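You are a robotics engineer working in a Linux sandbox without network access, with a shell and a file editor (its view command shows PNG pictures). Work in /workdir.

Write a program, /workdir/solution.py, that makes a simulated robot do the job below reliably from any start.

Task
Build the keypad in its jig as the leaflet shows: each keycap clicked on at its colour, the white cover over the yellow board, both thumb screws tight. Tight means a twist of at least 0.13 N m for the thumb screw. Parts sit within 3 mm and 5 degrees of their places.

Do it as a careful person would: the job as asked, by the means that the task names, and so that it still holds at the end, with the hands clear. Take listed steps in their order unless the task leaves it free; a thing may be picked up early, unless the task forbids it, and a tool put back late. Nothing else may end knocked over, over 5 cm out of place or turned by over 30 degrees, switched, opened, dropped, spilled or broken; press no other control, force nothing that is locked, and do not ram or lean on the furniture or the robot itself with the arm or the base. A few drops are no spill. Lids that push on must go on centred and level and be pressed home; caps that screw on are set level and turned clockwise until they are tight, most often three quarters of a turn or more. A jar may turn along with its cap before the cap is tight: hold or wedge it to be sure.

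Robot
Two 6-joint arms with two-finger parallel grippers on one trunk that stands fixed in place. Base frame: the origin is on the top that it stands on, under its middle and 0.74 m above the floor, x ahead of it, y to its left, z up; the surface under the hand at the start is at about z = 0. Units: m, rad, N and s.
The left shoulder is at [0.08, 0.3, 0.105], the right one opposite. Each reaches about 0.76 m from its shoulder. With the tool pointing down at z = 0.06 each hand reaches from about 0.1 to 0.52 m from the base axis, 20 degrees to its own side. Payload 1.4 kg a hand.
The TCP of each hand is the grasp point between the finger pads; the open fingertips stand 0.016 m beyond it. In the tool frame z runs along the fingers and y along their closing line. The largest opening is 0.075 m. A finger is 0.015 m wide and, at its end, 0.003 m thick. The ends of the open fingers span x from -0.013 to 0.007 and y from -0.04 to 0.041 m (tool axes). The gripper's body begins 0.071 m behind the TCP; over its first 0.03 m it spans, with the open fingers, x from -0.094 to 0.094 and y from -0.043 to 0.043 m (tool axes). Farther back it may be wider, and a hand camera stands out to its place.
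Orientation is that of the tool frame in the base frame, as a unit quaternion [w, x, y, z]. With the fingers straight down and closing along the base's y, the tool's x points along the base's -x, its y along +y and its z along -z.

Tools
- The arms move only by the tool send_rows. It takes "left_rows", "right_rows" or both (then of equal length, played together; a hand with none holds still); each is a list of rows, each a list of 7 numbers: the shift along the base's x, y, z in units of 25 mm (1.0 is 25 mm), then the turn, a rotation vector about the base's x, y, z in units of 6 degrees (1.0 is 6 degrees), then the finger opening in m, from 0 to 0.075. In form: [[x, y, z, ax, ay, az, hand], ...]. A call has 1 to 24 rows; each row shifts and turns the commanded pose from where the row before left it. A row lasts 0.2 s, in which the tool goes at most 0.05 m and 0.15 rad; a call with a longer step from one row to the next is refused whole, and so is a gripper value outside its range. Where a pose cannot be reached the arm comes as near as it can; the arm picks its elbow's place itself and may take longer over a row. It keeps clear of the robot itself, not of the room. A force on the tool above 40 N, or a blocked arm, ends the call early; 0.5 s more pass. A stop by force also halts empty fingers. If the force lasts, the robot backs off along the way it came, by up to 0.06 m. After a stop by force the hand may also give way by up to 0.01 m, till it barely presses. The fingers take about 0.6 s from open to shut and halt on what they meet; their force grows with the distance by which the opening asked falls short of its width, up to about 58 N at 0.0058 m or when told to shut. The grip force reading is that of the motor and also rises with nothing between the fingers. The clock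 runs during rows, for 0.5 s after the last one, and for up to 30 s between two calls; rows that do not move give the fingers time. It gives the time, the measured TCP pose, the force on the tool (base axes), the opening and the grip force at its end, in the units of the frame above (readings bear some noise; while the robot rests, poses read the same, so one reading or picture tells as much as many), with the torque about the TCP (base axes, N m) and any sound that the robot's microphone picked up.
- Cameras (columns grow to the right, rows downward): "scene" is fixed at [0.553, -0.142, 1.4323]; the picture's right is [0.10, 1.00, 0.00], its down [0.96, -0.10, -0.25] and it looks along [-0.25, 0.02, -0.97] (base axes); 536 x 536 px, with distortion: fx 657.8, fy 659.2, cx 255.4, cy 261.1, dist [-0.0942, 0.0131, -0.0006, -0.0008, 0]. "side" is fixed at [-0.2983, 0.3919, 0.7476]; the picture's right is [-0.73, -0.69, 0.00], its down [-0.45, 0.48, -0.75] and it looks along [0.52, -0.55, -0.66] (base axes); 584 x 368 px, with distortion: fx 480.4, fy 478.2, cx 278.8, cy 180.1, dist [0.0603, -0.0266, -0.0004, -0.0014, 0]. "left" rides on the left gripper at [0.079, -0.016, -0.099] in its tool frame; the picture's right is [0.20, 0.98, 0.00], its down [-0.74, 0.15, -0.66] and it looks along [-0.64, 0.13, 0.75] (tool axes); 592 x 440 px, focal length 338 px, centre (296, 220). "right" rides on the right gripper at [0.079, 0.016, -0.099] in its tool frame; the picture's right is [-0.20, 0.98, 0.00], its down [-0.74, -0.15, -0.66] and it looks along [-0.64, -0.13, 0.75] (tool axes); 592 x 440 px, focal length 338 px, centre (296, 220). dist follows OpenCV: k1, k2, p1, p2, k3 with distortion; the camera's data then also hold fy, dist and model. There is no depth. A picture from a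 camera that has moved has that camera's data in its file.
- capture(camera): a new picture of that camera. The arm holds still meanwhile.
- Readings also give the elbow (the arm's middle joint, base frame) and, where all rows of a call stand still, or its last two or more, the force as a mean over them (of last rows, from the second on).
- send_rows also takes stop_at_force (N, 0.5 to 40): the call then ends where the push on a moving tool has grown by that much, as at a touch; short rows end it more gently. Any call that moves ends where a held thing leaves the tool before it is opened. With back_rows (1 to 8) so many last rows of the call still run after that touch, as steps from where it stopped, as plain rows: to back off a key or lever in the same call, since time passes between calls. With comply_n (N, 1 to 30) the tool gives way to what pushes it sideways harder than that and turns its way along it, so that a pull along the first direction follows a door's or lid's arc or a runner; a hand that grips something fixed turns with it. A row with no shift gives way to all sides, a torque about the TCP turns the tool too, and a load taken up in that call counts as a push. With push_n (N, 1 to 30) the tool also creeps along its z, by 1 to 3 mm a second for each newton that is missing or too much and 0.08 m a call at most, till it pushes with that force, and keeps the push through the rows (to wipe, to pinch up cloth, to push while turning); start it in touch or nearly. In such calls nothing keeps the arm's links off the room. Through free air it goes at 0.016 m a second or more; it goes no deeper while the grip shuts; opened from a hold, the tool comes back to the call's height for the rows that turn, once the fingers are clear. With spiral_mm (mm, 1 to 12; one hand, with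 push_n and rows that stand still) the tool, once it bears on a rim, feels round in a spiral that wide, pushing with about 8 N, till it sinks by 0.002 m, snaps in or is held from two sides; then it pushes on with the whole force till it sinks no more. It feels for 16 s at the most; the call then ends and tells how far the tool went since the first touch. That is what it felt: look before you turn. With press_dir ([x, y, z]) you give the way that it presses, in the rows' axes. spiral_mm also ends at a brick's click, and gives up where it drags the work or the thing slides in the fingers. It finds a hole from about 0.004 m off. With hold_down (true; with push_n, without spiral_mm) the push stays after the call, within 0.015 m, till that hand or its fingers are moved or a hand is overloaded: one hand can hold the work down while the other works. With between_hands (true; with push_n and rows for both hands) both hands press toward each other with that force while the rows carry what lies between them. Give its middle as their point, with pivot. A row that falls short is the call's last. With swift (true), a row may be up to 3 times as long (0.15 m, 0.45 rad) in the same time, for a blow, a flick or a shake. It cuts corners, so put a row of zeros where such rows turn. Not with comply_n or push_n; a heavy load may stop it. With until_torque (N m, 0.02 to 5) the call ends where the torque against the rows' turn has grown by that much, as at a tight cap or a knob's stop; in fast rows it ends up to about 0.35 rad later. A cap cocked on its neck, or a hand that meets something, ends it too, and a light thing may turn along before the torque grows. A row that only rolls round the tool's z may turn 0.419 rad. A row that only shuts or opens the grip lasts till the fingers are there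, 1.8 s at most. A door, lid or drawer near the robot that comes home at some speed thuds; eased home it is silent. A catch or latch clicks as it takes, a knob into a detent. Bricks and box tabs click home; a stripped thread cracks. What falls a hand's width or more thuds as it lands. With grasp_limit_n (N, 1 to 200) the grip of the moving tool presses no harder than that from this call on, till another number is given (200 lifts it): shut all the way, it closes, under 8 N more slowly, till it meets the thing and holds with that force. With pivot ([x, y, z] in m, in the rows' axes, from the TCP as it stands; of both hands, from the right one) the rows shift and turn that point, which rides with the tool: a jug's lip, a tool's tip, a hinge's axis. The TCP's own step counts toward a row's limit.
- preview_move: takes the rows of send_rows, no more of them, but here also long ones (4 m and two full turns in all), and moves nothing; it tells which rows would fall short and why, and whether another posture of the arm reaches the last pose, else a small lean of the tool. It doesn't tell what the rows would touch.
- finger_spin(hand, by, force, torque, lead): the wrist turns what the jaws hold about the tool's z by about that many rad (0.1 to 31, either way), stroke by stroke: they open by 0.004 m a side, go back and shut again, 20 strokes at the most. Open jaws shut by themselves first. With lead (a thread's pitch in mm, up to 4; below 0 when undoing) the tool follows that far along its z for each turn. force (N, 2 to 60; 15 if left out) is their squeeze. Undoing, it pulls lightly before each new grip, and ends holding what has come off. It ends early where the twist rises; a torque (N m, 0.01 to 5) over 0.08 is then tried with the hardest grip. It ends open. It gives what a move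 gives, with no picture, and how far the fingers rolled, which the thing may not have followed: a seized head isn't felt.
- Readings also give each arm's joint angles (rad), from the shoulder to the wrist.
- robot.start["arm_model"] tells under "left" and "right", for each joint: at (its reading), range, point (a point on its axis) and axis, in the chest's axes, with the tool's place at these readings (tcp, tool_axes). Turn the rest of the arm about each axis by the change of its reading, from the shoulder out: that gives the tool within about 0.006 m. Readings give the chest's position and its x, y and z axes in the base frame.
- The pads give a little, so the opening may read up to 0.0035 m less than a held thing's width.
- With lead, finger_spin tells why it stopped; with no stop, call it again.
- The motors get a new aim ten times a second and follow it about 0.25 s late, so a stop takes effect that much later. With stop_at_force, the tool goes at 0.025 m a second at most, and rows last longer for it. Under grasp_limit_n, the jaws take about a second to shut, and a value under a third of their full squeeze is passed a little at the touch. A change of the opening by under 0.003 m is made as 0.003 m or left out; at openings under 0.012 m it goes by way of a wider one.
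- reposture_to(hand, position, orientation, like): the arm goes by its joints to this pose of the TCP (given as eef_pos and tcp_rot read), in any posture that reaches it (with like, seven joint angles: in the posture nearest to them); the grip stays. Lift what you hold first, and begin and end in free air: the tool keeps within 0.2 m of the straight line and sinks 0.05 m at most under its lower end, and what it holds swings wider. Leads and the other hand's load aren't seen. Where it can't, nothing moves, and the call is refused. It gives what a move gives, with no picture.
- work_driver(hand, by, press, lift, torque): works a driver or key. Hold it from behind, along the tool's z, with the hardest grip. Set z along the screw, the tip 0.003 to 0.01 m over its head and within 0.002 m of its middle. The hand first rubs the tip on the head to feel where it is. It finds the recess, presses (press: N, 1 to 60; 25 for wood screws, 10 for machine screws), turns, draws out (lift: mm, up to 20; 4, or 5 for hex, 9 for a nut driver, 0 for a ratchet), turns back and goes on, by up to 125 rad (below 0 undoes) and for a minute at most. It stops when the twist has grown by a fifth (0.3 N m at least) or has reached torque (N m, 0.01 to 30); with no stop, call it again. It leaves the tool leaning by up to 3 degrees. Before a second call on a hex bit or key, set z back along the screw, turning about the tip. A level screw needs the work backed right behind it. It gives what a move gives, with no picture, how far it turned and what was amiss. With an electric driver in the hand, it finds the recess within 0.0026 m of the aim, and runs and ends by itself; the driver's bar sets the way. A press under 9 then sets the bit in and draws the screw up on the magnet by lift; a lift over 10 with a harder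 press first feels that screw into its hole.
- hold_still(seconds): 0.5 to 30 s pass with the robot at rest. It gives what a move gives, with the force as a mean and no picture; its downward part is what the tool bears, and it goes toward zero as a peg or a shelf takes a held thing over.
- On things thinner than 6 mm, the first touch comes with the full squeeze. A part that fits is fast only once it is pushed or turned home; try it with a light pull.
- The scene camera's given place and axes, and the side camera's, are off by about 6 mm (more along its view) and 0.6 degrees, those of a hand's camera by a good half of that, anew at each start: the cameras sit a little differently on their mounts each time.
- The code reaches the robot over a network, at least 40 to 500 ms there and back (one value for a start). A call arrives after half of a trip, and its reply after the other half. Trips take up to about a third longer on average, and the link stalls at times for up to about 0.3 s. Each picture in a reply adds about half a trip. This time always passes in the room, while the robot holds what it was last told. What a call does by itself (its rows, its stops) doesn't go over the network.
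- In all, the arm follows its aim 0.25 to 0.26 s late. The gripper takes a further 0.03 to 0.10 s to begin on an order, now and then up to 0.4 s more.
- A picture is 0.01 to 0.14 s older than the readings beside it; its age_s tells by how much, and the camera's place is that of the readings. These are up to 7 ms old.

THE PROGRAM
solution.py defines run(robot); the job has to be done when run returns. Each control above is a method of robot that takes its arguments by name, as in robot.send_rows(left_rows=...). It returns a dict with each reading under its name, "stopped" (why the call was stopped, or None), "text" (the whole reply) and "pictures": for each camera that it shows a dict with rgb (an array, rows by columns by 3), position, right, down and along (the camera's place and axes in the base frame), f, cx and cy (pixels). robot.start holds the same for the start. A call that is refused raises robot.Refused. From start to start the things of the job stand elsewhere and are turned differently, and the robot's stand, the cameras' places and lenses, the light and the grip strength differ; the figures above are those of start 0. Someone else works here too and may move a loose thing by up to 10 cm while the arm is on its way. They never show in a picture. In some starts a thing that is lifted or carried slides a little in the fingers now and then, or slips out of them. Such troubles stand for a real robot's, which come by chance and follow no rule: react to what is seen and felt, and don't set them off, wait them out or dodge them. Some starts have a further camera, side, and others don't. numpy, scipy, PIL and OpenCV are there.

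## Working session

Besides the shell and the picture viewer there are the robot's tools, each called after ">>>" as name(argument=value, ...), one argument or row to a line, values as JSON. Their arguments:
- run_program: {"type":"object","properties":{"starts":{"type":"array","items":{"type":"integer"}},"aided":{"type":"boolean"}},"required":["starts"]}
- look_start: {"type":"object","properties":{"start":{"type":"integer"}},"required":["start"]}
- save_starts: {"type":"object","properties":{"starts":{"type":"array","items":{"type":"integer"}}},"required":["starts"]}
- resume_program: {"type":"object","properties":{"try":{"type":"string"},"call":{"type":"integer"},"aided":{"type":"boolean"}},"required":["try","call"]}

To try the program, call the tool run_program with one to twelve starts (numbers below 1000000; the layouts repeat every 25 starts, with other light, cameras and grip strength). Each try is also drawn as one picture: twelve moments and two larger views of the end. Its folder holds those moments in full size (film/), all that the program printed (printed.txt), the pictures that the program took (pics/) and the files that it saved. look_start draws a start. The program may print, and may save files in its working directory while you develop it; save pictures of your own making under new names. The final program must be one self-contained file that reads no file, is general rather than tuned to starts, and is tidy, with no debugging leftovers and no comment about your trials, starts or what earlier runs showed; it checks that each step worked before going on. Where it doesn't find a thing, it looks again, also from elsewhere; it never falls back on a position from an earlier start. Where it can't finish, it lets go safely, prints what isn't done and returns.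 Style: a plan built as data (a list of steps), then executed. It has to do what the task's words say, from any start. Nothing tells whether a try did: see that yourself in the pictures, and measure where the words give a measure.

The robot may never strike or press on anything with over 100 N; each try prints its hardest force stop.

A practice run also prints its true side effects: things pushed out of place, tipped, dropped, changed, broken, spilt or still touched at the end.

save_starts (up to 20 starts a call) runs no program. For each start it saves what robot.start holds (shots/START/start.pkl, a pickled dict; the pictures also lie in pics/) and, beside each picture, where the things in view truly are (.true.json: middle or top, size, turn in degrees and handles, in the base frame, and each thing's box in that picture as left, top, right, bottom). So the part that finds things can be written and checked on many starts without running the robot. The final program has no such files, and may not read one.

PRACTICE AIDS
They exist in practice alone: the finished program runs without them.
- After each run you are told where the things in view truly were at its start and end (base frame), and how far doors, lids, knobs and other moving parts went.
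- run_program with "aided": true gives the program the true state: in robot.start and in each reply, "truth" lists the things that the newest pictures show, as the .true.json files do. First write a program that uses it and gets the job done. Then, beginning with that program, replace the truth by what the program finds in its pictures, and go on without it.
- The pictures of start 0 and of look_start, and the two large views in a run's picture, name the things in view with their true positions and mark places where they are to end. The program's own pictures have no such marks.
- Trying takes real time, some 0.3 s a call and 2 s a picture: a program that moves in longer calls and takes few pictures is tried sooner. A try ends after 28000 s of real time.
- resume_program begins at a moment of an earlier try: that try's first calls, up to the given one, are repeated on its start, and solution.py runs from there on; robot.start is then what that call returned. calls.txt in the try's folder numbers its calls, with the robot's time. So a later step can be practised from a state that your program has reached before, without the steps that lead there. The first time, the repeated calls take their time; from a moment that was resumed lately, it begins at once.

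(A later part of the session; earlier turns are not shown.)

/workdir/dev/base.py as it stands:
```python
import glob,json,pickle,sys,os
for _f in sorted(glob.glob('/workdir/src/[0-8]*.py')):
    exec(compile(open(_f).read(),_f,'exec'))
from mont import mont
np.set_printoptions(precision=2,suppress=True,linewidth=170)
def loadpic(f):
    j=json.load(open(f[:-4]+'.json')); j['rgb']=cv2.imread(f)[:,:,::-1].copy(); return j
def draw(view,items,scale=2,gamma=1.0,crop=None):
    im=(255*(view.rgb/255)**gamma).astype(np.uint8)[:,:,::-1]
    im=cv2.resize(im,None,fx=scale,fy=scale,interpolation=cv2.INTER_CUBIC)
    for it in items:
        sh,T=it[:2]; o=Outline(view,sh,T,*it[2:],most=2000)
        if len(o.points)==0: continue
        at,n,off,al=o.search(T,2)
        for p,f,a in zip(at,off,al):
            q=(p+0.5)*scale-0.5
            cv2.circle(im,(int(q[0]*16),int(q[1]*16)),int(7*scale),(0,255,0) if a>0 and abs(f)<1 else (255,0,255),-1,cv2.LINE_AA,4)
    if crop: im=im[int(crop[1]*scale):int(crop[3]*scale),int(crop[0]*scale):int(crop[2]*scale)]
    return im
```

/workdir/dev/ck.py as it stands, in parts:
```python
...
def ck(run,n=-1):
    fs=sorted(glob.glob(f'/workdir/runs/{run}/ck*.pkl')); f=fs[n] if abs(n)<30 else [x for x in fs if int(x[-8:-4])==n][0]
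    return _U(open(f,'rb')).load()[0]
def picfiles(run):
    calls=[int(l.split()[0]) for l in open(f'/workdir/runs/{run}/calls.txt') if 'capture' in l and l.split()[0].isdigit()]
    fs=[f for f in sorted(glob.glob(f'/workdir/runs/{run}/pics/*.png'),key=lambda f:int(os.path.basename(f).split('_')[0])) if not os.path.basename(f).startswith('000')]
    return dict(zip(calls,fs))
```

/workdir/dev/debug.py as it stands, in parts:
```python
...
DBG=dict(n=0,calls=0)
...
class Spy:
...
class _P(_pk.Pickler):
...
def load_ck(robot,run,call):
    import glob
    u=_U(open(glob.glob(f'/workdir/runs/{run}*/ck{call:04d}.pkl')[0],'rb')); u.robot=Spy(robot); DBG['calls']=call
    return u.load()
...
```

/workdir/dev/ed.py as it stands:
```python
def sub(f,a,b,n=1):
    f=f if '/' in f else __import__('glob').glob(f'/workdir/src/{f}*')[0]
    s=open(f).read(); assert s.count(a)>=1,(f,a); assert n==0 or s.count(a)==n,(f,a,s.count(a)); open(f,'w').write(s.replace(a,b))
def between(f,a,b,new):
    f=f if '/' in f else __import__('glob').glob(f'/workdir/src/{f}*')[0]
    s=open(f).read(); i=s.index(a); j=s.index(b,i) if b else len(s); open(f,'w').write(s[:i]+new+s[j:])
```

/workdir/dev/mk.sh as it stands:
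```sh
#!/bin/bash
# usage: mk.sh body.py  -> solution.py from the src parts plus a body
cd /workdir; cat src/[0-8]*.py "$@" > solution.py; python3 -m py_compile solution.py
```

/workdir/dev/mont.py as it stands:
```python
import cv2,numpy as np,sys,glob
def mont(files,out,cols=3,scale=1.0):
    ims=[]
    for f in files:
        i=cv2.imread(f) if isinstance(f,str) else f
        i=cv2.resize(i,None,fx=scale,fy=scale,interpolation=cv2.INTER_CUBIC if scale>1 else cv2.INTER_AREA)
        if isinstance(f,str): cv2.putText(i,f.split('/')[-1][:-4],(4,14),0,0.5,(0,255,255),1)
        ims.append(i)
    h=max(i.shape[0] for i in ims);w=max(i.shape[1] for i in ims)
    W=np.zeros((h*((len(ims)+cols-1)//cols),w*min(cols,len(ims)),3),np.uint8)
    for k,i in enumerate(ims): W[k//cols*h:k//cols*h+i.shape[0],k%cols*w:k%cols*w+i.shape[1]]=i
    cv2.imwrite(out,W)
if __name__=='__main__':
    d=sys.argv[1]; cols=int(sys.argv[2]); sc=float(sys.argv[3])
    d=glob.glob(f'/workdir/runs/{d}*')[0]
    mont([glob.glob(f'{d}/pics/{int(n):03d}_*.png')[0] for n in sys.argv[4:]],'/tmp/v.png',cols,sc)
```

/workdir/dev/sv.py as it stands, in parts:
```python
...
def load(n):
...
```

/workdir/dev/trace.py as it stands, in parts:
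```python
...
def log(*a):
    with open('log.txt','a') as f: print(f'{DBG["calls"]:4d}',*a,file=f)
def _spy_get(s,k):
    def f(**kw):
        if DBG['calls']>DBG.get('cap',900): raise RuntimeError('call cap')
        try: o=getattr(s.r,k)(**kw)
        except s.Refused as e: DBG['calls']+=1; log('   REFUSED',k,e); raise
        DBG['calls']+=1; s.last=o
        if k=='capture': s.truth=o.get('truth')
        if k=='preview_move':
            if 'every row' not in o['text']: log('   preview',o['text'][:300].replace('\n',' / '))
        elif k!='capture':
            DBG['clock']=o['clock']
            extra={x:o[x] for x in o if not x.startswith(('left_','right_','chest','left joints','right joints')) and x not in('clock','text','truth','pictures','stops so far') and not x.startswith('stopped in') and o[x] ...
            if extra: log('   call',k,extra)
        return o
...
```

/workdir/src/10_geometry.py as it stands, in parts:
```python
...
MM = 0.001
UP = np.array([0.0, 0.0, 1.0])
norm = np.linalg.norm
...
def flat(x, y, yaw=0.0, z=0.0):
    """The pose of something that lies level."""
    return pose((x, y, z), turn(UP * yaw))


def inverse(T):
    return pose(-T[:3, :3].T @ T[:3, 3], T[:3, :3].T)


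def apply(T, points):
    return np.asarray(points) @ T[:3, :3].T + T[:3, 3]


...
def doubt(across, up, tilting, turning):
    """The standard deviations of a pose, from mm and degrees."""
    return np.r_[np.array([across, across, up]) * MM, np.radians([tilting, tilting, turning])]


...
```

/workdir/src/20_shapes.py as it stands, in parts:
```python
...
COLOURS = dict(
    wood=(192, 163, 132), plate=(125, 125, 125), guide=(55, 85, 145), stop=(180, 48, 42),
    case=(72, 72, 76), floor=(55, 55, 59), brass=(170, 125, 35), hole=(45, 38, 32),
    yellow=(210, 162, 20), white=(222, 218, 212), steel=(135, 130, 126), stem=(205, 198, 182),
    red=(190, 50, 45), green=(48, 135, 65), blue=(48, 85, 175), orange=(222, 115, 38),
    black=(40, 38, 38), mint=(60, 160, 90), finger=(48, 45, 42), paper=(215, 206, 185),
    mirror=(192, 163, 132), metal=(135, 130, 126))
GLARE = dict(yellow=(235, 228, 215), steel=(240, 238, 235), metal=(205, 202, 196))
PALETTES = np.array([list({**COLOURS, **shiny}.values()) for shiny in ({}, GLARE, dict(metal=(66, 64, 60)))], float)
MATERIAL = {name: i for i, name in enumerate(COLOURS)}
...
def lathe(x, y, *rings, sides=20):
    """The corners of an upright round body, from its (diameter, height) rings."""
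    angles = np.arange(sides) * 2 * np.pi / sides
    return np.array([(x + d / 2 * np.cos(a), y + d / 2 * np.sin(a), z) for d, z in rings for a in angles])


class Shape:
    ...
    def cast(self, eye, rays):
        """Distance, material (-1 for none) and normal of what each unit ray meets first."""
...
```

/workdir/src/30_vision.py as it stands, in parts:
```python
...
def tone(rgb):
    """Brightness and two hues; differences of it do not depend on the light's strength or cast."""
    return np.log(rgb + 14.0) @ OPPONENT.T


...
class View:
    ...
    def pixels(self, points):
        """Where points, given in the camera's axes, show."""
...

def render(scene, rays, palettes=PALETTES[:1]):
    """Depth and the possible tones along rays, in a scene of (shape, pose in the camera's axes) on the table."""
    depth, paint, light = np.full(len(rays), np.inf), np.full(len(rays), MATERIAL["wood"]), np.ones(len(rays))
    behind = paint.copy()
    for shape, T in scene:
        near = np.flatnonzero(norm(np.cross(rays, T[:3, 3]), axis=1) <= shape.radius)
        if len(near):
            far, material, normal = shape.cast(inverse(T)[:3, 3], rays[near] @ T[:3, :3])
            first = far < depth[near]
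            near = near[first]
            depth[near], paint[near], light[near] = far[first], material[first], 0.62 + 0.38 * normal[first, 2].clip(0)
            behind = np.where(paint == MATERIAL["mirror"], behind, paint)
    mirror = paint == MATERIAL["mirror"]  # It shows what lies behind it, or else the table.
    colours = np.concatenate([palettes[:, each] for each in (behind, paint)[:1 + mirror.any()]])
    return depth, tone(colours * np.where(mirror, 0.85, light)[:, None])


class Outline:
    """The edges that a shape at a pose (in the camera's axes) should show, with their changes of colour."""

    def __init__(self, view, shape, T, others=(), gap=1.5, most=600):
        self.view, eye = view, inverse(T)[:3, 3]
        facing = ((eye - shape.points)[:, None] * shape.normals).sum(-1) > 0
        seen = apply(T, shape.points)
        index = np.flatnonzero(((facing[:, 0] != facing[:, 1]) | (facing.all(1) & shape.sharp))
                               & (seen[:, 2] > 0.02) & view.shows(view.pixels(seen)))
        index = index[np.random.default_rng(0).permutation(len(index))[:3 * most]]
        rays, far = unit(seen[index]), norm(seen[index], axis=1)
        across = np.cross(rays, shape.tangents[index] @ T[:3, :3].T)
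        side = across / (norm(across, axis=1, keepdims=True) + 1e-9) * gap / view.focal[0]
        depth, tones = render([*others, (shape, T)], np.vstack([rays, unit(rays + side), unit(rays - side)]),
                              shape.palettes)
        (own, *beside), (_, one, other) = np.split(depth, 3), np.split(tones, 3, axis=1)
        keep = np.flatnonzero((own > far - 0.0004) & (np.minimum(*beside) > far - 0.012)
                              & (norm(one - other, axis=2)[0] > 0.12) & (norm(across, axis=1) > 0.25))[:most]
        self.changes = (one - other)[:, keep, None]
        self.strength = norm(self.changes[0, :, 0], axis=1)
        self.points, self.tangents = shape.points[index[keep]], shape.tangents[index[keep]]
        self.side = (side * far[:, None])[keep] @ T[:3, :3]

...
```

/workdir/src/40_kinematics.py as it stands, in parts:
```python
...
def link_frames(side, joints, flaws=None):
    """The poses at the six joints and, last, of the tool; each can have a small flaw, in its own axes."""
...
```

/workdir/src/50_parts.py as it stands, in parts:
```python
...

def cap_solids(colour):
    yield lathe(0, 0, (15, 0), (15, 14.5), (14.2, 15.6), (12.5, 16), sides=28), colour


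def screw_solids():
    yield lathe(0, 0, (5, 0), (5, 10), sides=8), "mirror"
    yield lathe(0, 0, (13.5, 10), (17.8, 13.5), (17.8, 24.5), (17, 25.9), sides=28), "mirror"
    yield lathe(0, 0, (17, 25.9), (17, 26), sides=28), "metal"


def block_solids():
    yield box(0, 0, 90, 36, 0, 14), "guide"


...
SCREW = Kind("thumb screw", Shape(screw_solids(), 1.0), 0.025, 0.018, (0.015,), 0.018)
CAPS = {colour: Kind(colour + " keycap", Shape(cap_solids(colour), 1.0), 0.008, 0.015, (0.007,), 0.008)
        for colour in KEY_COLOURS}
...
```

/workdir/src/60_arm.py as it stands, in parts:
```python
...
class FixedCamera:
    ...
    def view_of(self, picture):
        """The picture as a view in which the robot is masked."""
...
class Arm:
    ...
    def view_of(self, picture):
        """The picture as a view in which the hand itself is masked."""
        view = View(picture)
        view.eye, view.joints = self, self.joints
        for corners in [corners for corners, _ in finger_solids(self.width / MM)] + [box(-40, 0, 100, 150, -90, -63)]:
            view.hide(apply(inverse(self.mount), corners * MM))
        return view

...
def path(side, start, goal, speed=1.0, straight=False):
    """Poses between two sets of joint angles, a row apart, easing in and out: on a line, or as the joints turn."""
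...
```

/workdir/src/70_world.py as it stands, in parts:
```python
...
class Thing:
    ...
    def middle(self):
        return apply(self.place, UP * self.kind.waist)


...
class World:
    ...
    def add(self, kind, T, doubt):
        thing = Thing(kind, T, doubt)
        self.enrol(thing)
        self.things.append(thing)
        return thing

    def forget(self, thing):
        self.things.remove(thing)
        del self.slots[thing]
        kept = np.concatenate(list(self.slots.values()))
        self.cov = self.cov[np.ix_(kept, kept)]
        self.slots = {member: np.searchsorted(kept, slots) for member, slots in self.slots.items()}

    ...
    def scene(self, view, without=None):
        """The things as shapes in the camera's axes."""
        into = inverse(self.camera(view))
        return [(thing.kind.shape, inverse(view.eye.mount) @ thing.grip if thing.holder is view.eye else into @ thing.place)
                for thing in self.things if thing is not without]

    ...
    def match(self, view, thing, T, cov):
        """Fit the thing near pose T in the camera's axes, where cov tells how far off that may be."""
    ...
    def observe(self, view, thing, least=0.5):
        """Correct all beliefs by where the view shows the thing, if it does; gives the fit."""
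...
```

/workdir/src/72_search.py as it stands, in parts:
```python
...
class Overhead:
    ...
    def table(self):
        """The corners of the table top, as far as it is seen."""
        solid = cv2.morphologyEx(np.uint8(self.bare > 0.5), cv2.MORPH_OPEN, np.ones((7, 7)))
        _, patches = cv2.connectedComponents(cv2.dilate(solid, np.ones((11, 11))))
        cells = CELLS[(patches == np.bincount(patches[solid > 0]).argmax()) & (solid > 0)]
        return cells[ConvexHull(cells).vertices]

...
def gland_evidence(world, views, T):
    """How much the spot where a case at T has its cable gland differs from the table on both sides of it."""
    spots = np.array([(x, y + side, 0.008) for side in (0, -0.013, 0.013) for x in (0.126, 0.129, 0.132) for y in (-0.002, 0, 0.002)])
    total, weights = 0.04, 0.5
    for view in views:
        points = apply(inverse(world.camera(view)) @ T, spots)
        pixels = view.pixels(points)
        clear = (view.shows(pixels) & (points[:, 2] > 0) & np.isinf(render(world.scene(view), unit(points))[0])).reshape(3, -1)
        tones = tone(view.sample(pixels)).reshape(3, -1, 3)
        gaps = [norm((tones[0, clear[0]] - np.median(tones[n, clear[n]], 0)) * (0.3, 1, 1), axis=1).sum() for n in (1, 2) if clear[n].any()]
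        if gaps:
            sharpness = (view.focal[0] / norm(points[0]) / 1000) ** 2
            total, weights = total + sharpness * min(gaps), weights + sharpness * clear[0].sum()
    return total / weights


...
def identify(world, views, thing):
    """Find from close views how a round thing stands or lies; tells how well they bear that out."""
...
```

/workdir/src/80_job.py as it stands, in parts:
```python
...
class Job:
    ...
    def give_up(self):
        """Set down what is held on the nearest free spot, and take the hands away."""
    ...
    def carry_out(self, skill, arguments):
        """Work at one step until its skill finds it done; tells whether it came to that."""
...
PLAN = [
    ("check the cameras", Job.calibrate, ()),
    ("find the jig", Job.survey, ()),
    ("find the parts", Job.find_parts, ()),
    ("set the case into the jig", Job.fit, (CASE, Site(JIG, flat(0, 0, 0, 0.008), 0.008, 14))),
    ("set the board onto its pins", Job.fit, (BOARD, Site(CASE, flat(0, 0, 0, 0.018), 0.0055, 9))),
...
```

```bash
cd /workdir; for s in 3 8 9; do echo == $s; grep -E "TOPPLED|IDENT|TROUBLE|Error|Trouble|Refusal:|  pick" runs/031_start$s/log.txt | cut -c1-170; done
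```

```text
== 3
  23  pick black keycap [240.8 -110.0 -0.0 yaw 0.0 tilt 0.0] left cost 4.4 lean -36
  38 TOPPLED black keycap 65 [ 218.7 -120.2    7.5] [0.87, 0.5, 0.0]
  50    IDENTIFY black keycap 0.97 mid [ 223.2 -121.6    7.5] axis [-0.85, -0.53, 0.0] TRUE [215.0 -123.0 0.0 yaw -57.0 tilt 0.0] 90
  50 MISIDENTIFIED
  50  pick red keycap [290.2 -225.9 0.0 yaw -0.0 tilt 0.0] right cost 4.4 lean 36
  65 TOPPLED red keycap 65 [ 277.6 -241.5    7.5] [-0.71, 0.71, 0.0]
  75    IDENTIFY red keycap 0.98 mid [ 273.4 -240.2    7.5] axis [0.69, -0.72, 0.0] TRUE [264.0 -242.0 0.0 yaw 44.0 tilt 0.0] 90
  75 MISIDENTIFIED
  75  pick thumb screw [520.2 -123.5 -0.0 yaw 0.0 tilt 0.0] right cost 4.5 lean 36
  90 TOPPLED thumb screw 65 [ 491.3 -149.1    8.9] [-0.71, -0.71, 0.0]
  97    IDENTIFY thumb screw 0.36 mid [ 501.3 -161.7    8.9] axis [-0.61, 0.8, 0.0] TRUE [484.0 -155.0 -4.0 yaw -38.0 tilt 0.0] 90
    raise Trouble(f"the {thing.kind.name} is not where it was")
<run_path>.Trouble: the thumb screw is not where it was
 100  pick black keycap [347.7 -260.3 0.0 yaw -0.0 tilt 0.0] right cost 4.5 lean 36
 115 TOPPLED black keycap 65 [ 339.  -271.6    7.5] [-0.71, 0.71, 0.0]
 124    IDENTIFY black keycap 0.94 mid [ 340.3 -269.2    7.5] axis [0.71, -0.7, 0.0] TRUE [328.0 -271.0 0.0 yaw -134.0 tilt 0.0] 90
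 124 MISIDENTIFIED
ValueError: min() iterable argument is empty
 127  pick green keycap [179.2 79.8 0.0 yaw -0.0 tilt 0.0] left cost 4.4 lean -36
<run_path>.Refusal: the left arm has no clear way
IndexError: list index out of range
== 8
  23  pick black keycap [263.0 -98.6 0.0 yaw 0.0 tilt 0.0] right cost 4.4 lean -36
  39 TOPPLED black keycap 65 [250.9 -91.5   7.5] [-0.26, 0.97, 0.0]
  49    IDENTIFY black keycap 0.96 mid [248.  -89.5   7.5] axis [-0.24, 0.97, 0.0] TRUE [257.0 -88.0 0.0 yaw -167.0 tilt 0.0] 90
  49  pick red keycap [143.1 -96.9 0.0 yaw -0.0 tilt 0.0] right cost 4.5 lean -36
  65 TOPPLED red keycap 65 [157.7 -90.4   7.5] [0.97, 0.26, 0.0]
  75    IDENTIFY red keycap 0.97 mid [160.8 -88.6   7.5] axis [0.97, 0.24, 0.0] TRUE [171.0 -88.0 0.0 yaw 104.0 tilt 0.0] 90
  75  pick thumb screw [443.8 0.0 -0.0 yaw 0.0 tilt 0.0] left cost 4.4 lean -36
  93 TOPPLED thumb screw 65 [431.5   3.8   8.9] [-0.71, -0.71, 0.0]
  99    IDENTIFY thumb screw 0.72 mid [427.  -11.2   8.9] axis [-0.41, 0.91, 0.0] TRUE [439.0 1.0 -4.0 yaw -47.0 tilt 0.0] 90
  99 MISIDENTIFIED
  99  pick black keycap [302.1 0.4 0.0 yaw 0.0 tilt 0.0] right cost 4.4 lean -36
 115 TOPPLED black keycap 65 [310.3 -31.2   7.5] [-0.71, 0.71, 0.0]
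 124    IDENTIFY black keycap 1.00 mid [308.3 -25.    7.5] axis [-0.73, 0.68, 0.0] TRUE [316.0 -26.0 0.0 yaw 46.0 tilt 0.0] 90
ValueError: min() iterable argument is empty
 127  pick green keycap [185.4 -143.4 0.0 yaw 0.0 tilt 0.0] right cost 4.5 lean -36
 142 TOPPLED green keycap 65 [ 189.6 -151.     7.5] [0.0, 1.0, 0.0]
 154    IDENTIFY green keycap 0.98 mid [ 187.2 -146.8    7.5] axis [-0.02, 1.0, 0.0] TRUE [197.0 -146.0 0.0 yaw 1.0 tilt 0.0] 90
ValueError: min() iterable argument is empty
 157  pick thumb screw [441.6 79.8 0.0 yaw 0.0 tilt 0.0] right cost 4.6 lean 36
 175 TOPPLED thumb screw 65 [430.8  90.9   8.9] [-0.71, -0.71, 0.0]
 188    IDENTIFY thumb screw 0.47 mid [427.8  83.8   8.9] axis [-0.53, 0.85, 0.0] TRUE [438.0 93.0 -4.0 yaw 135.0 tilt 0.0] 90
    raise Trouble(f"the {thing.kind.name} is not where it was")
<run_path>.Trouble: the thumb screw is not where it was
== 9
  23  pick black keycap [407.7 -229.4 0.0 yaw -0.0 tilt 0.0] right cost 4.4 lean 36
  38 TOPPLED black keycap 65 [ 398.1 -241.8    7.5] [-0.97, -0.26, 0.0]
  48    IDENTIFY black keycap 0.89 mid [ 393.6 -244.3    7.5] axis [-0.96, -0.27, 0.0] TRUE [393.0 -244.0 0.0 yaw 106.0 tilt 0.0] 90
  48  pick red keycap [154.6 -124.8 -0.0 yaw 0.0 tilt 0.0] right cost 4.5 lean -36
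  64 TOPPLED red keycap 65 [ 158.4 -119.     7.5] [0.87, -0.5, 0.0]
  75    IDENTIFY red keycap 0.96 mid [ 162.2 -119.5    7.5] axis [0.87, -0.49, 0.0] TRUE [163.0 -122.0 0.0 yaw -119.0 tilt 0.0] 90
  75  pick thumb screw [544.9 -88.2 -0.0 yaw -0.0 tilt 0.0] right cost 4.4 lean -36
  92 TOPPLED thumb screw 65 [ 490.1 -116.2    8.9] [-0.0, -1.0, 0.0]
 100    IDENTIFY thumb screw 0.00 mid [ 490.1 -116.2    8.9] axis [1.0, 0.0, 0.0] TRUE [488.0 -119.0 -4.0 yaw -3.0 tilt 0.0] 90
    raise Trouble(f"the {thing.kind.name} is not where it was")
<run_path>.Trouble: the thumb screw is not where it was
 103  pick black keycap [340.0 -86.4 0.0 yaw 0.0 tilt 0.0] right cost 4.6 lean 36
 118 TOPPLED black keycap 65 [310.4 -90.1   7.5] [-0.97, -0.26, 0.0]
 128    IDENTIFY black keycap 0.91 mid [312.5 -94.4   7.5] axis [-0.97, -0.23, 0.0] TRUE [311.0 -97.0 -1.0 yaw -76.0 tilt 0.0] 90
ValueError: min() iterable argument is empty
 131  pick green keycap [191.3 -79.8 -0.0 yaw -0.0 tilt 0.0] left cost 4.5 lean 36
 148 TOPPLED green keycap 65 [189.7 -61.1   7.5] [-0.71, 0.71, 0.0]
 160    IDENTIFY green keycap 0.99 mid [186.6 -60.9   7.5] axis [-0.7, 0.71, 0.0] TRUE [187.0 -63.0 0.0 yaw -136.0 tilt 0.0] 90
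ValueError: min() iterable argument is empty
IndexError: list index out of range
```

```bash
cd /workdir; cat > /tmp/c.py <<'E'
import cv2,glob,sys,numpy as np
sys.path.insert(0,'/workdir/dev'); from mont import mont
ims=[]
for run,ns in (('031_start3',(40,50)),('031_start3',(67,75)),('031_start8',(67,75)),('031_start8',(144,154)),('031_start3',(91,97)),('031_start8',(94,99)),('031_start8',(177,188)),('031_start9',(93,100))):
    for f in sorted(glob.glob(f'/workdir/runs/{run}/pics/*.png')):
        n=int(f.split('/')[-1][:3])
        if ns[0]<=n<=ns[1]:
            i=cv2.imread(f)[70:200,220:370]; i=cv2.resize(i,None,fx=2,fy=2,interpolation=cv2.INTER_CUBIC); cv2.putText(i,f'{run[-1]} {n}',(5,20),0,0.7,(0,0,255),2); ims.append(i)
mont(ims,'/tmp/v.png',6,1.0)
E
python3 /tmp/c.py
```

```text
(no output)
```

View /tmp/v.png

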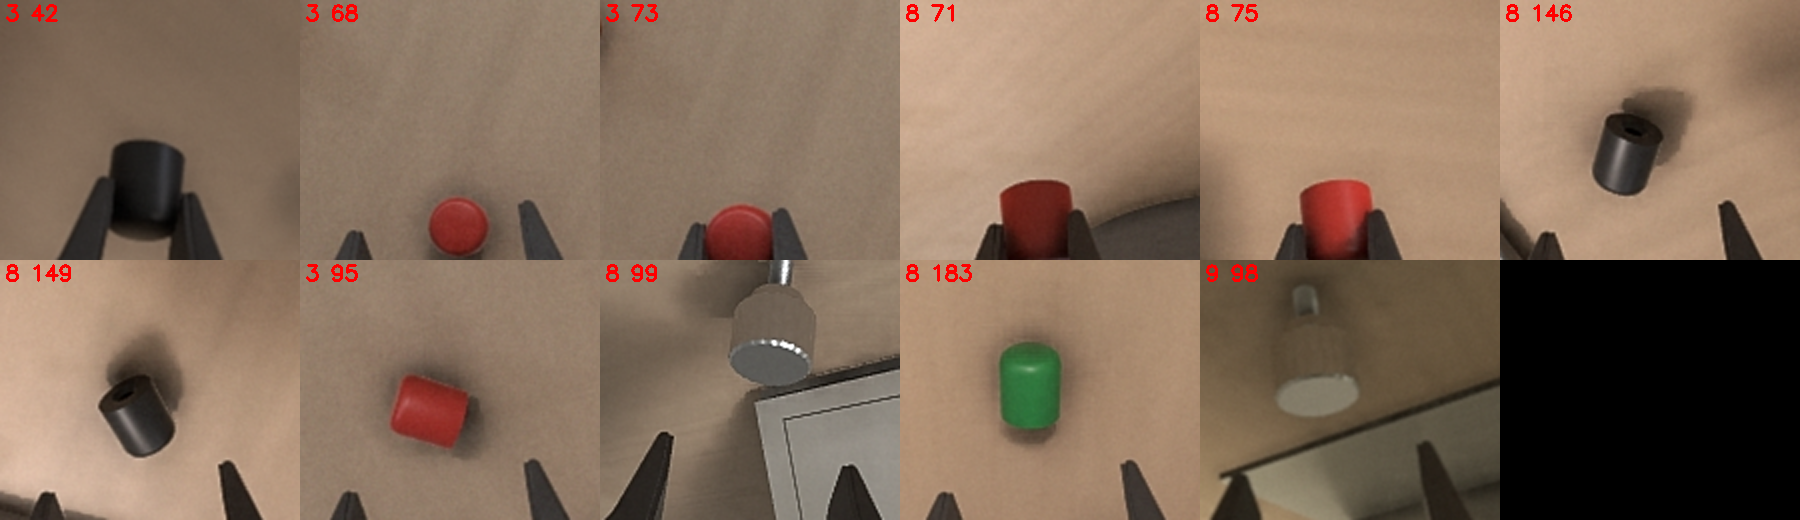

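```bash
cd /workdir; cat dev/ck.py; cat > /tmp/c.py <<'E'
import cv2,glob,sys,numpy as np
sys.path.insert(0,'/workdir/dev'); from mont import mont
ims=[]
for run,ns in (('031_start3',(91,97)),('031_start8',(94,99)),('031_start8',(177,188)),('031_start9',(93,100))):
    for f in sorted(glob.glob(f'/workdir/runs/{run}/dbg/*.jpg')):
        n=int(f.split('/')[-1][:3])
        if ns[0]<=n<=ns[1]:
            i=cv2.imread(f)[0:460,380:820].copy(); cv2.putText(i,f'{run[-1]} {n}',(5,20),0,0.7,(0,0,255),2); ims.append(i)
mont(ims,'/tmp/v.png',4,1.0)
E
python3 /tmp/c.py
```

```text
import sys; sys.path.insert(0,'/workdir/dev')
from base import *
import pickle as _pk
class Dummy:
    class Refused(Exception): pass
class _U(_pk.Unpickler):
    def persistent_load(s,p):
        if p=='robot': return Dummy()
        if p[:2]=='C:': return globals()[p[2:]]
        return {k.name:k for k in list(globals().values())+list(CAPS.values()) if isinstance(k,Kind)}[p[2:]]
    def find_class(s,m,n):
        return globals()[n] if n in globals() and m not in('numpy','builtins') and not m.startswith('numpy') else super().find_class(m,n)
def ck(run,n=-1):
    fs=sorted(glob.glob(f'/workdir/runs/{run}/ck*.pkl')); f=fs[n] if abs(n)<30 else [x for x in fs if int(x[-8:-4])==n][0]
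    return _U(open(f,'rb')).load()[0]
def picfiles(run):
    calls=[int(l.split()[0]) for l in open(f'/workdir/runs/{run}/calls.txt') if 'capture' in l and l.split()[0].isdigit()]
    fs=[f for f in sorted(glob.glob(f'/workdir/runs/{run}/pics/*.png'),key=lambda f:int(os.path.basename(f).split('_')[0])) if not os.path.basename(f).startswith('000')]
    return dict(zip(calls,fs))
```

View /tmp/v.png

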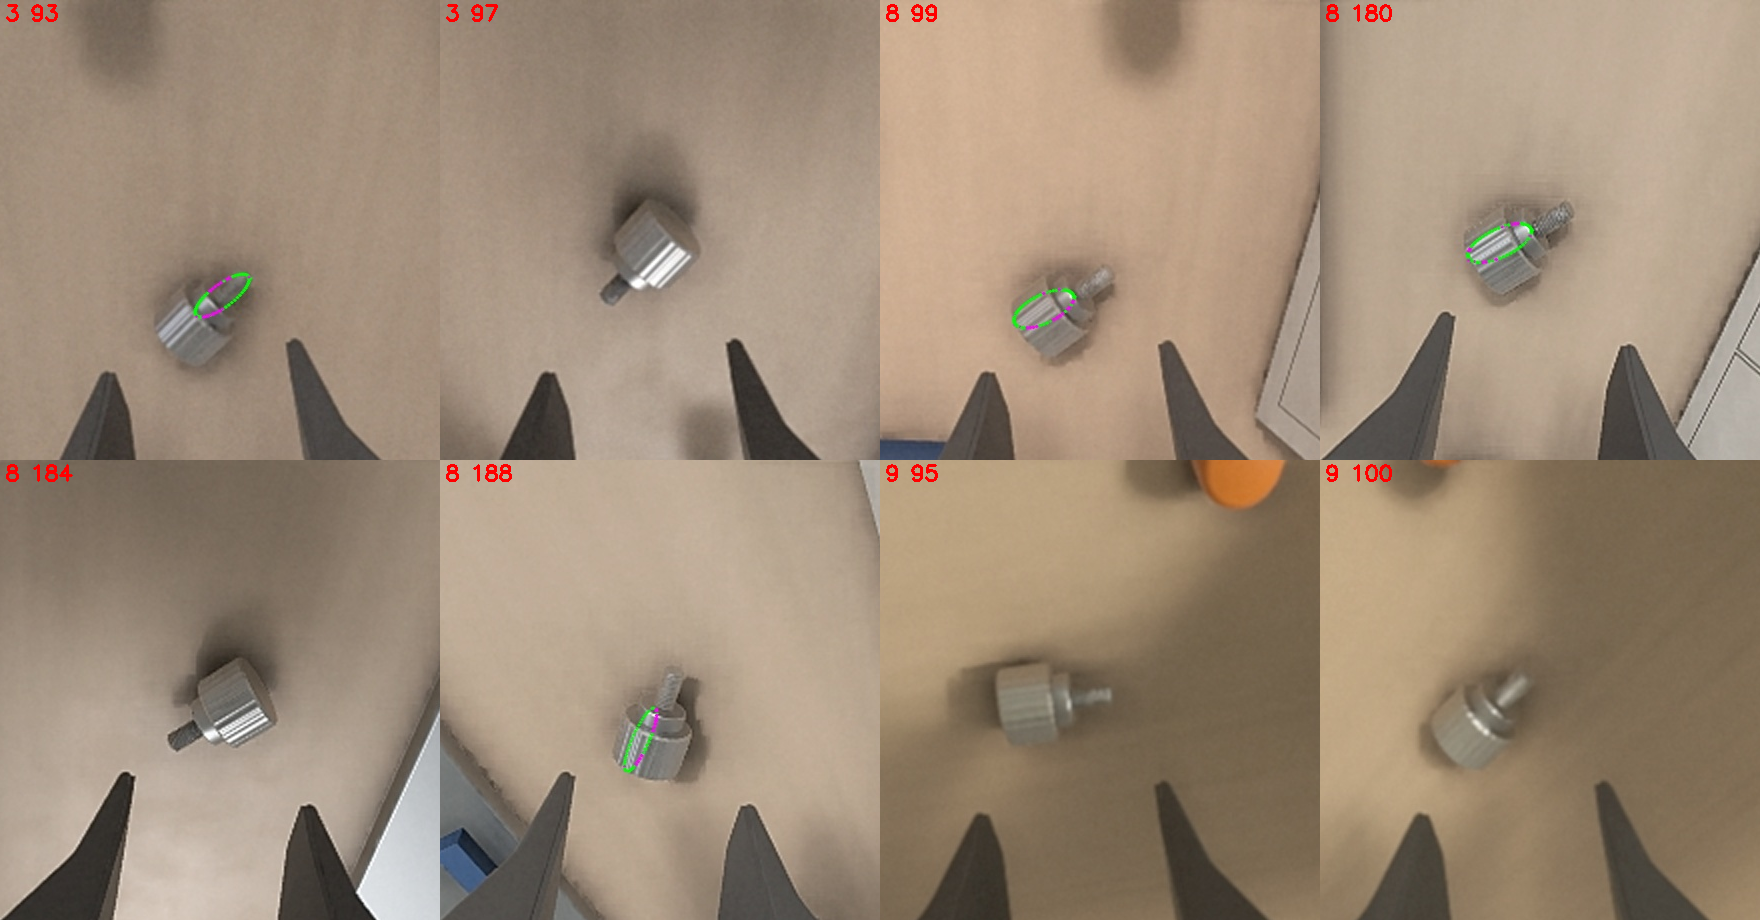

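```bash
cd /workdir/dev; cat > /tmp/e.py <<'E'
from ed import *
sub('20','''    mirror=(192, 163, 132), metal=(135, 130, 126))
''','''    metal=(135, 130, 126))
COLOURS.update({name + " shade": np.multiply(colour, 0.3) for name, colour in COLOURS.items()})
''')
between('30','def render(','class Outline','''def render(view, scene, rays, palettes=PALETTES[:1]):
    """Depth and the possible tones along rays, in a scene of (shape, pose in the camera's axes) on the table."""
    depth, facing, paint = np.full(len(rays), np.inf), np.ones(len(rays)), np.full(len(rays), MATERIAL["wood"])
    behind, mirror = paint.copy(), np.zeros(len(rays), bool)
    for shape, T in scene:
        near = np.flatnonzero(norm(np.cross(rays, T[:3, 3]), axis=1) <= shape.radius)
        if len(near):
            far, material, normal = shape.cast(inverse(T)[:3, 3], rays[near] @ T[:3, :3])
            first = far < depth[near]
            near = near[first]
            depth[near], paint[near], facing[near] = far[first], material[first], normal[first] @ (view.T @ T)[2, :3]
            # Metal that doesn't face up mirrors what lies behind it, or else the table.
            mirror = (paint == MATERIAL["metal"]) & (facing < 0.3)
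            behind = np.where(mirror, behind, paint)
    paints = (behind, np.where(mirror, MATERIAL["wood"], paint))[:1 + mirror.any()]
    light = np.where(mirror, 0.85, 0.62 + 0.38 * facing.clip(0))
    return depth, tone(np.concatenate([palettes[:, each] for each in paints]) * light[:, None])


''')
sub('30','render([*others, (shape, T)], np.vstack','render(view, [*others, (shape, T)], np.vstack')
sub('72','render(world.scene(view), unit','render(view, world.scene(view), unit')
between('50','def cap_solids','def block_solids','''def cap_solids(colour):
    yield lathe(0, 0, (15, 0), (15, 14.5), (14.2, 15.6), (12.5, 16), sides=28), colour
    yield lathe(0, 0, (5, -0.05), (5, 1), sides=16), colour + " shade"


def screw_solids():
    yield lathe(0, 0, (5, 0), (5, 10), sides=8), "metal"
    yield lathe(0, 0, (13, 10), (13, 14), sides=20), "metal"
    yield lathe(0, 0, (17.8, 14), (17.8, 24.5), (17, 26), sides=28), "metal"


''')
E
PYTHONPATH=. python3 /tmp/e.py; cat ed.py base.py; grep -n "def render" -A3 ../src/30*; grep -n "class Outline" ../src/30*; grep -n "def block_solids" ../src/50*; grep -n '"mirror"' ../src/*
```

```text
def sub(f,a,b,n=1):
    f=f if '/' in f else __import__('glob').glob(f'/workdir/src/{f}*')[0]
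    s=open(f).read(); assert s.count(a)>=1,(f,a); assert n==0 or s.count(a)==n,(f,a,s.count(a)); open(f,'w').write(s.replace(a,b))
def between(f,a,b,new):
    f=f if '/' in f else __import__('glob').glob(f'/workdir/src/{f}*')[0]
    s=open(f).read(); i=s.index(a); j=s.index(b,i) if b else len(s); open(f,'w').write(s[:i]+new+s[j:])
import glob,json,pickle,sys,os
for _f in sorted(glob.glob('/workdir/src/[0-8]*.py')):
    exec(compile(open(_f).read(),_f,'exec'))
from mont import mont
np.set_printoptions(precision=2,suppress=True,linewidth=170)
def loadpic(f):
    j=json.load(open(f[:-4]+'.json')); j['rgb']=cv2.imread(f)[:,:,::-1].copy(); return j
def draw(view,items,scale=2,gamma=1.0,crop=None):
    im=(255*(view.rgb/255)**gamma).astype(np.uint8)[:,:,::-1]
    im=cv2.resize(im,None,fx=scale,fy=scale,interpolation=cv2.INTER_CUBIC)
    for it in items:
        sh,T=it[:2]; o=Outline(view,sh,T,*it[2:],most=2000)
        if len(o.points)==0: continue
        at,n,off,al=o.search(T,2)
        for p,f,a in zip(at,off,al):
            q=(p+0.5)*scale-0.5
            cv2.circle(im,(int(q[0]*16),int(q[1]*16)),int(7*scale),(0,255,0) if a>0 and abs(f)<1 else (255,0,255),-1,cv2.LINE_AA,4)
    if crop: im=im[int(crop[1]*scale):int(crop[3]*scale),int(crop[0]*scale):int(crop[2]*scale)]
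    return im
59:def render(view, scene, rays, palettes=PALETTES[:1]):
60-    """Depth and the possible tones along rays, in a scene of (shape, pose in the camera's axes) on the table."""
61-    depth, facing, paint = np.full(len(rays), np.inf), np.ones(len(rays)), np.full(len(rays), MATERIAL["wood"])
62-    behind, mirror = paint.copy(), np.zeros(len(rays), bool)
78:class Outline:
74:def block_solids():
```

```bash
cd /workdir/dev; sed -i 's/(17.8, 14), (17.8, 24.5), (17, 26), sides=28/(17.8, 14), (17.8, 22), (17, 26), sides=28/' ../src/50_parts.py; sed -i 's/(facing < 0.3)/(facing < 0.22)/' ../src/30_vision.py
cat > idt.py <<'E'
exec(open('/workdir/dev/ck.py').read())
import re,time
def views_of(run,job,a,b,width=0.034):
    out=[]
    for c,f in picfiles(run).items():
        if a<c<=b and 'scene' not in f:
            side='left' if 'left' in f else 'right'; arm=job.arms[side=='right']; p=loadpic(f)
            m0=inverse(link_frames(side,REC0(run,side))[-1])
            arm.joints=[r['q'] for r in RECS(run) if r['side']==side and r['call']<=c][-1]; arm.width=width
            out.append(arm.view_of(p))
    return out
@lru_cache(None)
def RECS(run): return pickle.load(open(f'/workdir/runs/{run}/rec.pkl','rb'))
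def REC0(run,side): return [r['q0'] for r in RECS(run) if r['side']==side][0]
KINDS={k.name:k for k in [SCREW,*CAPS.values()]}
if __name__=='__main__':
  ims=[]
  for run in sys.argv[1:]:
    L=open(f'/workdir/runs/{run}/log.txt').read().split('\n')
    for i,l in enumerate(L):
        m=re.match(r' *(\d+) TOPPLED (\w+ \w+) (\d+) \[(.*?)\] \[(.*?)\]',l)
        if not m: continue
        ends=[int(x.split()[0]) for x in L[i:] if 'IDENTIFY' in x]
        if not ends: continue
        end=ends[0]; job=ck(run); w=job.world
        mid=np.array(m[4].split(),float)*MM; axis=np.array(eval(m[5]))
        for t in list(w.things):
            if norm(t.middle[:2]-mid[:2])<0.03 and t.kind.round: w.forget(t)
        t=w.add(KINDS[m[2]],flat(*mid[:2]),doubt(4,.2,.05,.01))
        vs=views_of(run,job,int(m[1]),end); t0=time.time()
        proof=identify(w,vs,t)
        print(run,m[2],len(vs),f'proof {proof:.2f} dot {t.T[:3,2]@axis:.2f} moved',(t.middle-mid)*1e3,f'{time.time()-t0:.1f}s')
        if t.kind is SCREW:
            for v in vs:
                f=w.observe(v,t,np.inf); c=v.pixels(apply(f.T,UP*0.013)); ims.append(draw(v,[(t.kind.shape,f.T)],3,crop=(max(c[0]-40,0),max(c[1]-40,0),c[0]+40,c[1]+40)))
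  mont([cv2.resize(i,(240,240)) for i in ims],'/tmp/v.png',6,1.0)
E
python3 idt.py 031_start3 031_start8 031_start9
```

```text
031_start3 black keycap 3 proof 0.97 dot -1.00 moved [ 5.38 -0.89  0.  ] 2.2s
031_start3 red keycap 3 proof 0.95 dot 1.00 moved [-3.61  0.62  0.  ] 2.1s
031_start3 thumb screw 2 proof 0.85 dot 1.00 moved [-0.97 -8.39  0.  ] 2.3s
031_start3 black keycap 3 proof 0.89 dot 1.00 moved [1.1  2.18 0.  ] 2.1s
031_start8 black keycap 3 proof 0.90 dot 1.00 moved [-2.57  2.23  0.  ] 2.0s
031_start8 red keycap 3 proof 0.91 dot 1.00 moved [2.53 1.81 0.  ] 2.1s
031_start8 thumb screw 1 proof 0.80 dot 1.00 moved [-4.77 -5.64 -0.  ] 1.2s
031_start8 black keycap 3 proof 0.97 dot 1.00 moved [-2.34  6.39  0.  ] 2.3s
031_start8 green keycap 3 proof 0.93 dot 1.00 moved [-2.28  3.77  0.  ] 2.3s
031_start8 thumb screw 3 proof 0.79 dot 1.00 moved [-4.18 -1.11 -0.  ] 3.6s
031_start9 black keycap 3 proof 0.88 dot 1.00 moved [-2.82 -0.33  0.  ] 2.2s
031_start9 red keycap 3 proof 0.88 dot 1.00 moved [2.72 0.24 0.  ] 2.2s
031_start9 thumb screw 2 proof 0.69 dot 0.99 moved [-2.01 -5.8  -0.  ] 2.3s
031_start9 black keycap 3 proof 0.89 dot 1.00 moved [ 2.87 -4.15  0.  ] 2.2s
031_start9 green keycap 3 proof 0.96 dot 1.00 moved [-2.69 -0.02  0.  ] 2.0s
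```

View /tmp/v.png

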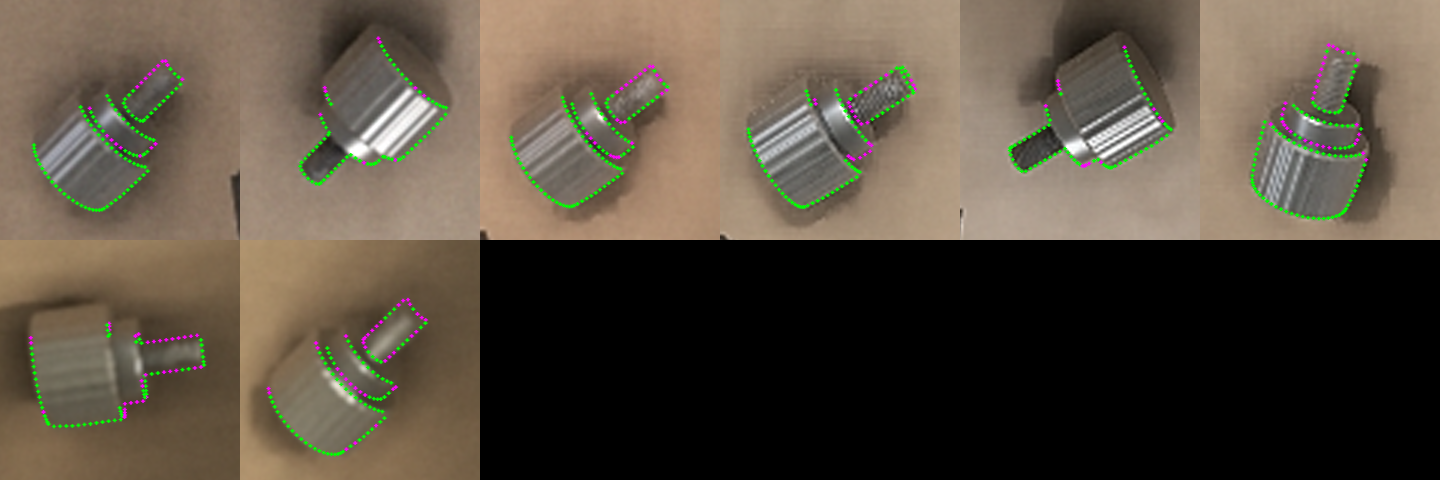

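```bash
cd /workdir/dev; sed -i 's/lathe(0, 0, (5, 0), (5, 10), sides=8), "metal"/lathe(0, 0, (4.6, 0), (4.6, 10), sides=8), "metal"/' ../src/50_parts.py; cat t25.py; (python3 t25.py 25 27 28 > /tmp/a.txt &  python3 t25.py 29 34 46 > /tmp/b.txt; wait); cat /tmp/a.txt /tmp/b.txt | cut -c1-250
```

```text
import sys,time; sys.path.insert(0,'/workdir/dev')
from sv import *
f=lambda T:f'({T[0,3]*1e3:.0f},{T[1,3]*1e3:.0f},{T[2,3]*1e3:.0f},{np.degrees(heading(T)):.0f})'
verbose='v' in sys.argv
LOG=[]
import base as _b
_ev=_b.evidence
def _e(w,v,t):
    r=_ev(w,v,t); LOG.append((t.kind.name,round(r,2),t.T[:2,3].copy())); return r
_b.evidence=_e
os.makedirs('/workdir/dev/worlds',exist_ok=True)
for n in [int(a) for a in sys.argv[1:] if a.isdigit()] or starts():
    r,arms,cam,w,allv,truth=load(n); P=lambda v:posture_of(v.eye.side,link_frames(v.eye.side,v.joints)[-1])
    views=allv[:3]+[v for v in allv[3:] if v.joints is None or (P(v)[1]<0.225 and P(v)[2]>0.135)]
    for e in (*arms.values(),cam): e.hue=table_hue(w,[v for v in views if v.eye is e])
    t0=time.time(); LOG.clear(); miss=[]
    table=Overhead(w,views,0).table(); miss+=search(w,views,[JIG],within(table,CELLS)>0.02)
    o=Overhead(w,views,0); table=o.table(); on=within(table,CELLS)>0.02
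    ls,T=o.leaflet(w.of(JIG)[0]); w.add(LEAFLET,T,doubt(5,0.2,0.05,1))
    for wanted in ([CASE,BOARD,COVER,BLOCK],[SCREW]*2+[*CAPS.values()]*2): left=search(w,views,wanted,on); miss+=left
    first=[k.name for k in miss if k is not BLOCK]
    if first: miss=search(w,allv,[k for k in miss if k is not BLOCK],on)
    out=[]; pairs=[]
    for t in w.things:
        c=[q for q in truth if q['name'].endswith({'case':'keypad case','board':'keypad board'}.get(t.kind.name,t.kind.name))]
        if c: Q=apply(t.T,(0.0065*(t.kind is CASE),0,0)); pairs.append((t,Q[:2],min(c,key=lambda q:norm(Q[:2]-q['centre'][:2]))))
    A=np.array([p[1] for p in pairs]); B=np.array([p[2]['centre'][:2] for p in pairs]); ok=norm(A-B,axis=1)<0.03; a0,b0=A[ok].mean(0),B[ok].mean(0)
    th=np.arctan2(np.cross(A[ok]-a0,B[ok]-b0).sum(),((A[ok]-a0)*(B[ok]-b0)).sum()); R=turn(UP*th)[:2,:2]
    for t,Q,q in pairs:
        e=norm(R@(Q-a0)+b0-q['centre'][:2])*1e3; dy=0 if t.kind.round else np.degrees(wrap(heading(t.T)+th-np.radians(q['yaw'])))
        if t.kind in (LEAFLET,BLOCK): dy=(dy+90)%180-90
        if e>4 or abs(dy)>2: out.append(f'{t.kind.name} ERR {e:.0f}mm {dy:.0f}d')
    sc=[(l[1],min(norm(l[2]-t.T[:2,3]) for t in w.of(SCREW)+w.of(JIG))<0.012) for l in LOG if l[0]=='thumb screw']
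    print(n,'1st',first,'MISS',[k.name for k in miss],*out,'screws',[a for a,b in sc if b],'false',[a for a,b in sc if not b],'caps<.85',[l[1] for l in LOG if 'keycap' in l[0] and l[1]<.85],flush=True)
    pickle.dump(([(t.kind.name,t.T) for t in w.things],{h:a.error for h,a in arms.items()},o.bare>0.6,table),open(f'/workdir/dev/worlds/{n}.pkl','wb'))
25 1st [] MISS [] leaflet ERR 6mm -1d screws [0.9, 0.94] false [] caps<.85 []
27 1st [] MISS [] screws [0.93, 0.97] false [] caps<.85 []
28 1st [] MISS [] screws [1.0, 0.99] false [] caps<.85 []
29 1st [] MISS [] leaflet ERR 8mm -1d screws [0.99, 0.83] false [0.29] caps<.85 []
34 1st [] MISS [] leaflet ERR 6mm 1d screws [0.96, 0.98] false [] caps<.85 []
46 1st [] MISS [] leaflet ERR 7mm -1d screws [0.94, 0.99] false [] caps<.85 []/workdir/dev/t25.py:28: DeprecationWarning: Arrays of 2-dimensional vectors are deprecated. Use arrays of 3-dimensional vectors instead. (deprecated in NumPy 2.0)
  th=np.arctan2(np.cross(A[ok]-a0,B[ok]-b0).sum(),((A[ok]-a0)*(B[ok]-b0)).sum()); R=turn(UP*th)[:2,:2]
/workdir/dev/t25.py:28: DeprecationWarning: Arrays of 2-dimensional vectors are deprecated. Use arrays of 3-dimensional vectors instead. (deprecated in NumPy 2.0)
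  th=np.arctan2(np.cross(A[ok]-a0,B[ok]-b0).sum(),((A[ok]-a0)*(B[ok]-b0)).sum()); R=turn(UP*th)[:2,:2]
```

```bash
cd /workdir; cat > dev/run1.py <<'E'
def run(robot):
    import traceback,resource
    job=Job(Spy(robot)); first=0
    RES=('031_start8',192)
    SKIP=()
    if RES: job,first=load_ck(robot,*RES)
    DBG['job']=job
    for n,(name,skill,args) in list(enumerate(PLAN))[first:]:
        if any(s in name for s in SKIP): continue
        t0=_time.process_time(); log('STEP',name); DBG['quiet']=n<3; done=False
        try:
            done=job.carry_out(getattr(Job,skill.__name__),args)
            if not done: log('GIVE UP'); job.give_up()
        except Exception as e: log(traceback.format_exc()); print('EXC',repr(e))
        if not done: print('FAILED',name); break
        with open(f'ck{DBG["calls"]:04d}.pkl','wb') as f: _P(f).dump((job,n+1))
        log('CK',f'cpu {_time.process_time()-t0:.0f} clock {DBG.get("clock")}')
    print('calls',DBG['calls'],'cpu',int(_time.process_time()),'MB',resource.getrusage(0).ru_maxrss//1000)
_rec=Job.recover
def _r(self):
    import sys; log('TROUBLE',sys.exc_info()[1]); DBG['quiet']=False; return _rec(self)
Job.recover=_r
E
sed -i "s/DBG.get('cap',900)/DBG.get('cap',1200)/" dev/trace.py; dev/mk.sh dev/debug.py dev/trace.py dev/run1.py; tail -3 runs/031_start8/calls.txt
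```

```text
190 334.6 s preview_move
191 340.1 s send_rows
192 341.0 s send_rows
```

>>> resume_program(
  try="031_start8",
  call=192,
  aided=true,
)

```text
start 8: the program crashed; ended at 341 s after 0 calls; force stops 0; side effects: none; picture: runs/032_start8/film.png
truly, at the start (base frame, m): grey keypad case middle [0.206, 0.216, 0.016], turned 100.0 degrees; yellow keypad board middle [0.219, 0.473, 0.019], turned -125.0 degrees; white keypad cover middle [0.406, 0.473, 0.011], turned -67.0 degrees; red keycap middle [0.153, -0.095, 0.008], turned -95.0 degrees; red keycap middle [0.27, 0.042, 0.008], turned 46.0 degrees; green keycap middle [0.173, -0.012, 0.008], turned -97.0 degrees; green keycap middle [0.195, -0.142, 0.008], turned -62.0 degrees; blue keycap middle [0.289, -0.157, 0.008], turned 15.0 degrees; orange keycap middle [0.333, -0.098, 0.008], turned -74.0 degrees; orange keycap middle [0.261, -0.211, 0.008], turned 106.0 degrees; black keycap middle [0.311, 0.001, 0.008], turned -82.0 degrees; black keycap middle [0.271, -0.097, 0.008], turned 51.0 degrees; thumb screw middle [0.45, 0.08, 0.013], turned -55.0 degrees; thumb screw middle [0.452, 0.001, 0.013], turned 107.0 degrees; leaflet middle [0.595, 0.172, 0.133], turned -91.0 degrees; screw block middle [0.385, -0.1, 0.007], turned -90.0 degrees
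truly, at the end (base frame, m): grey keypad case middle [0.206, 0.216, 0.016], turned 100.0 degrees; yellow keypad board middle [0.219, 0.473, 0.019], turned -125.0 degrees; white keypad cover middle [0.406, 0.473, 0.011], turned -67.0 degrees; red keycap middle [0.171, -0.088, 0.008], turned 104.0 degrees; red keycap middle [0.27, 0.042, 0.008], turned 46.0 degrees; green keycap middle [0.173, -0.012, 0.008], turned -97.0 degrees; green keycap middle [0.197, -0.146, 0.008], turned 1.0 degrees; blue keycap middle [0.272, -0.286, 0.008], turned 58.0 degrees; blue keycap middle [0.289, -0.157, 0.008], turned 15.0 degrees; orange keycap middle [0.333, -0.098, 0.008], turned -74.0 degrees; orange keycap middle [0.261, -0.211, 0.008], turned 106.0 degrees; black keycap middle [0.316, -0.026, 0.008], turned 46.0 degrees; black keycap middle [0.257, -0.088, 0.008], turned -167.0 degrees; thumb screw middle [0.438, 0.093, 0.009], turned 135.0 degrees; thumb screw middle [0.439, 0.001, 0.009], turned -47.0 degrees; board rest middle [0.219, 0.473, 0.007], turned -125.0 degrees
Traceback (most recent call last):
  File "solution.py", line 2067, in run
    job=Job(Spy(robot)); first=0
  File "solution.py", line 1482, in __init__
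    self.arms = [Arm(robot, side) for side in SIDES]
                 ~~~^^^^^^^^^^^^^
  File "solution.py", line 630, in __init__
    self.mount = inverse(self.reading) @ View(robot.start["pictures"][side]).T
                                              ~~~~~~~~~~~~~~~~~~~~~~~^^^^^^
KeyError: 'left'
```

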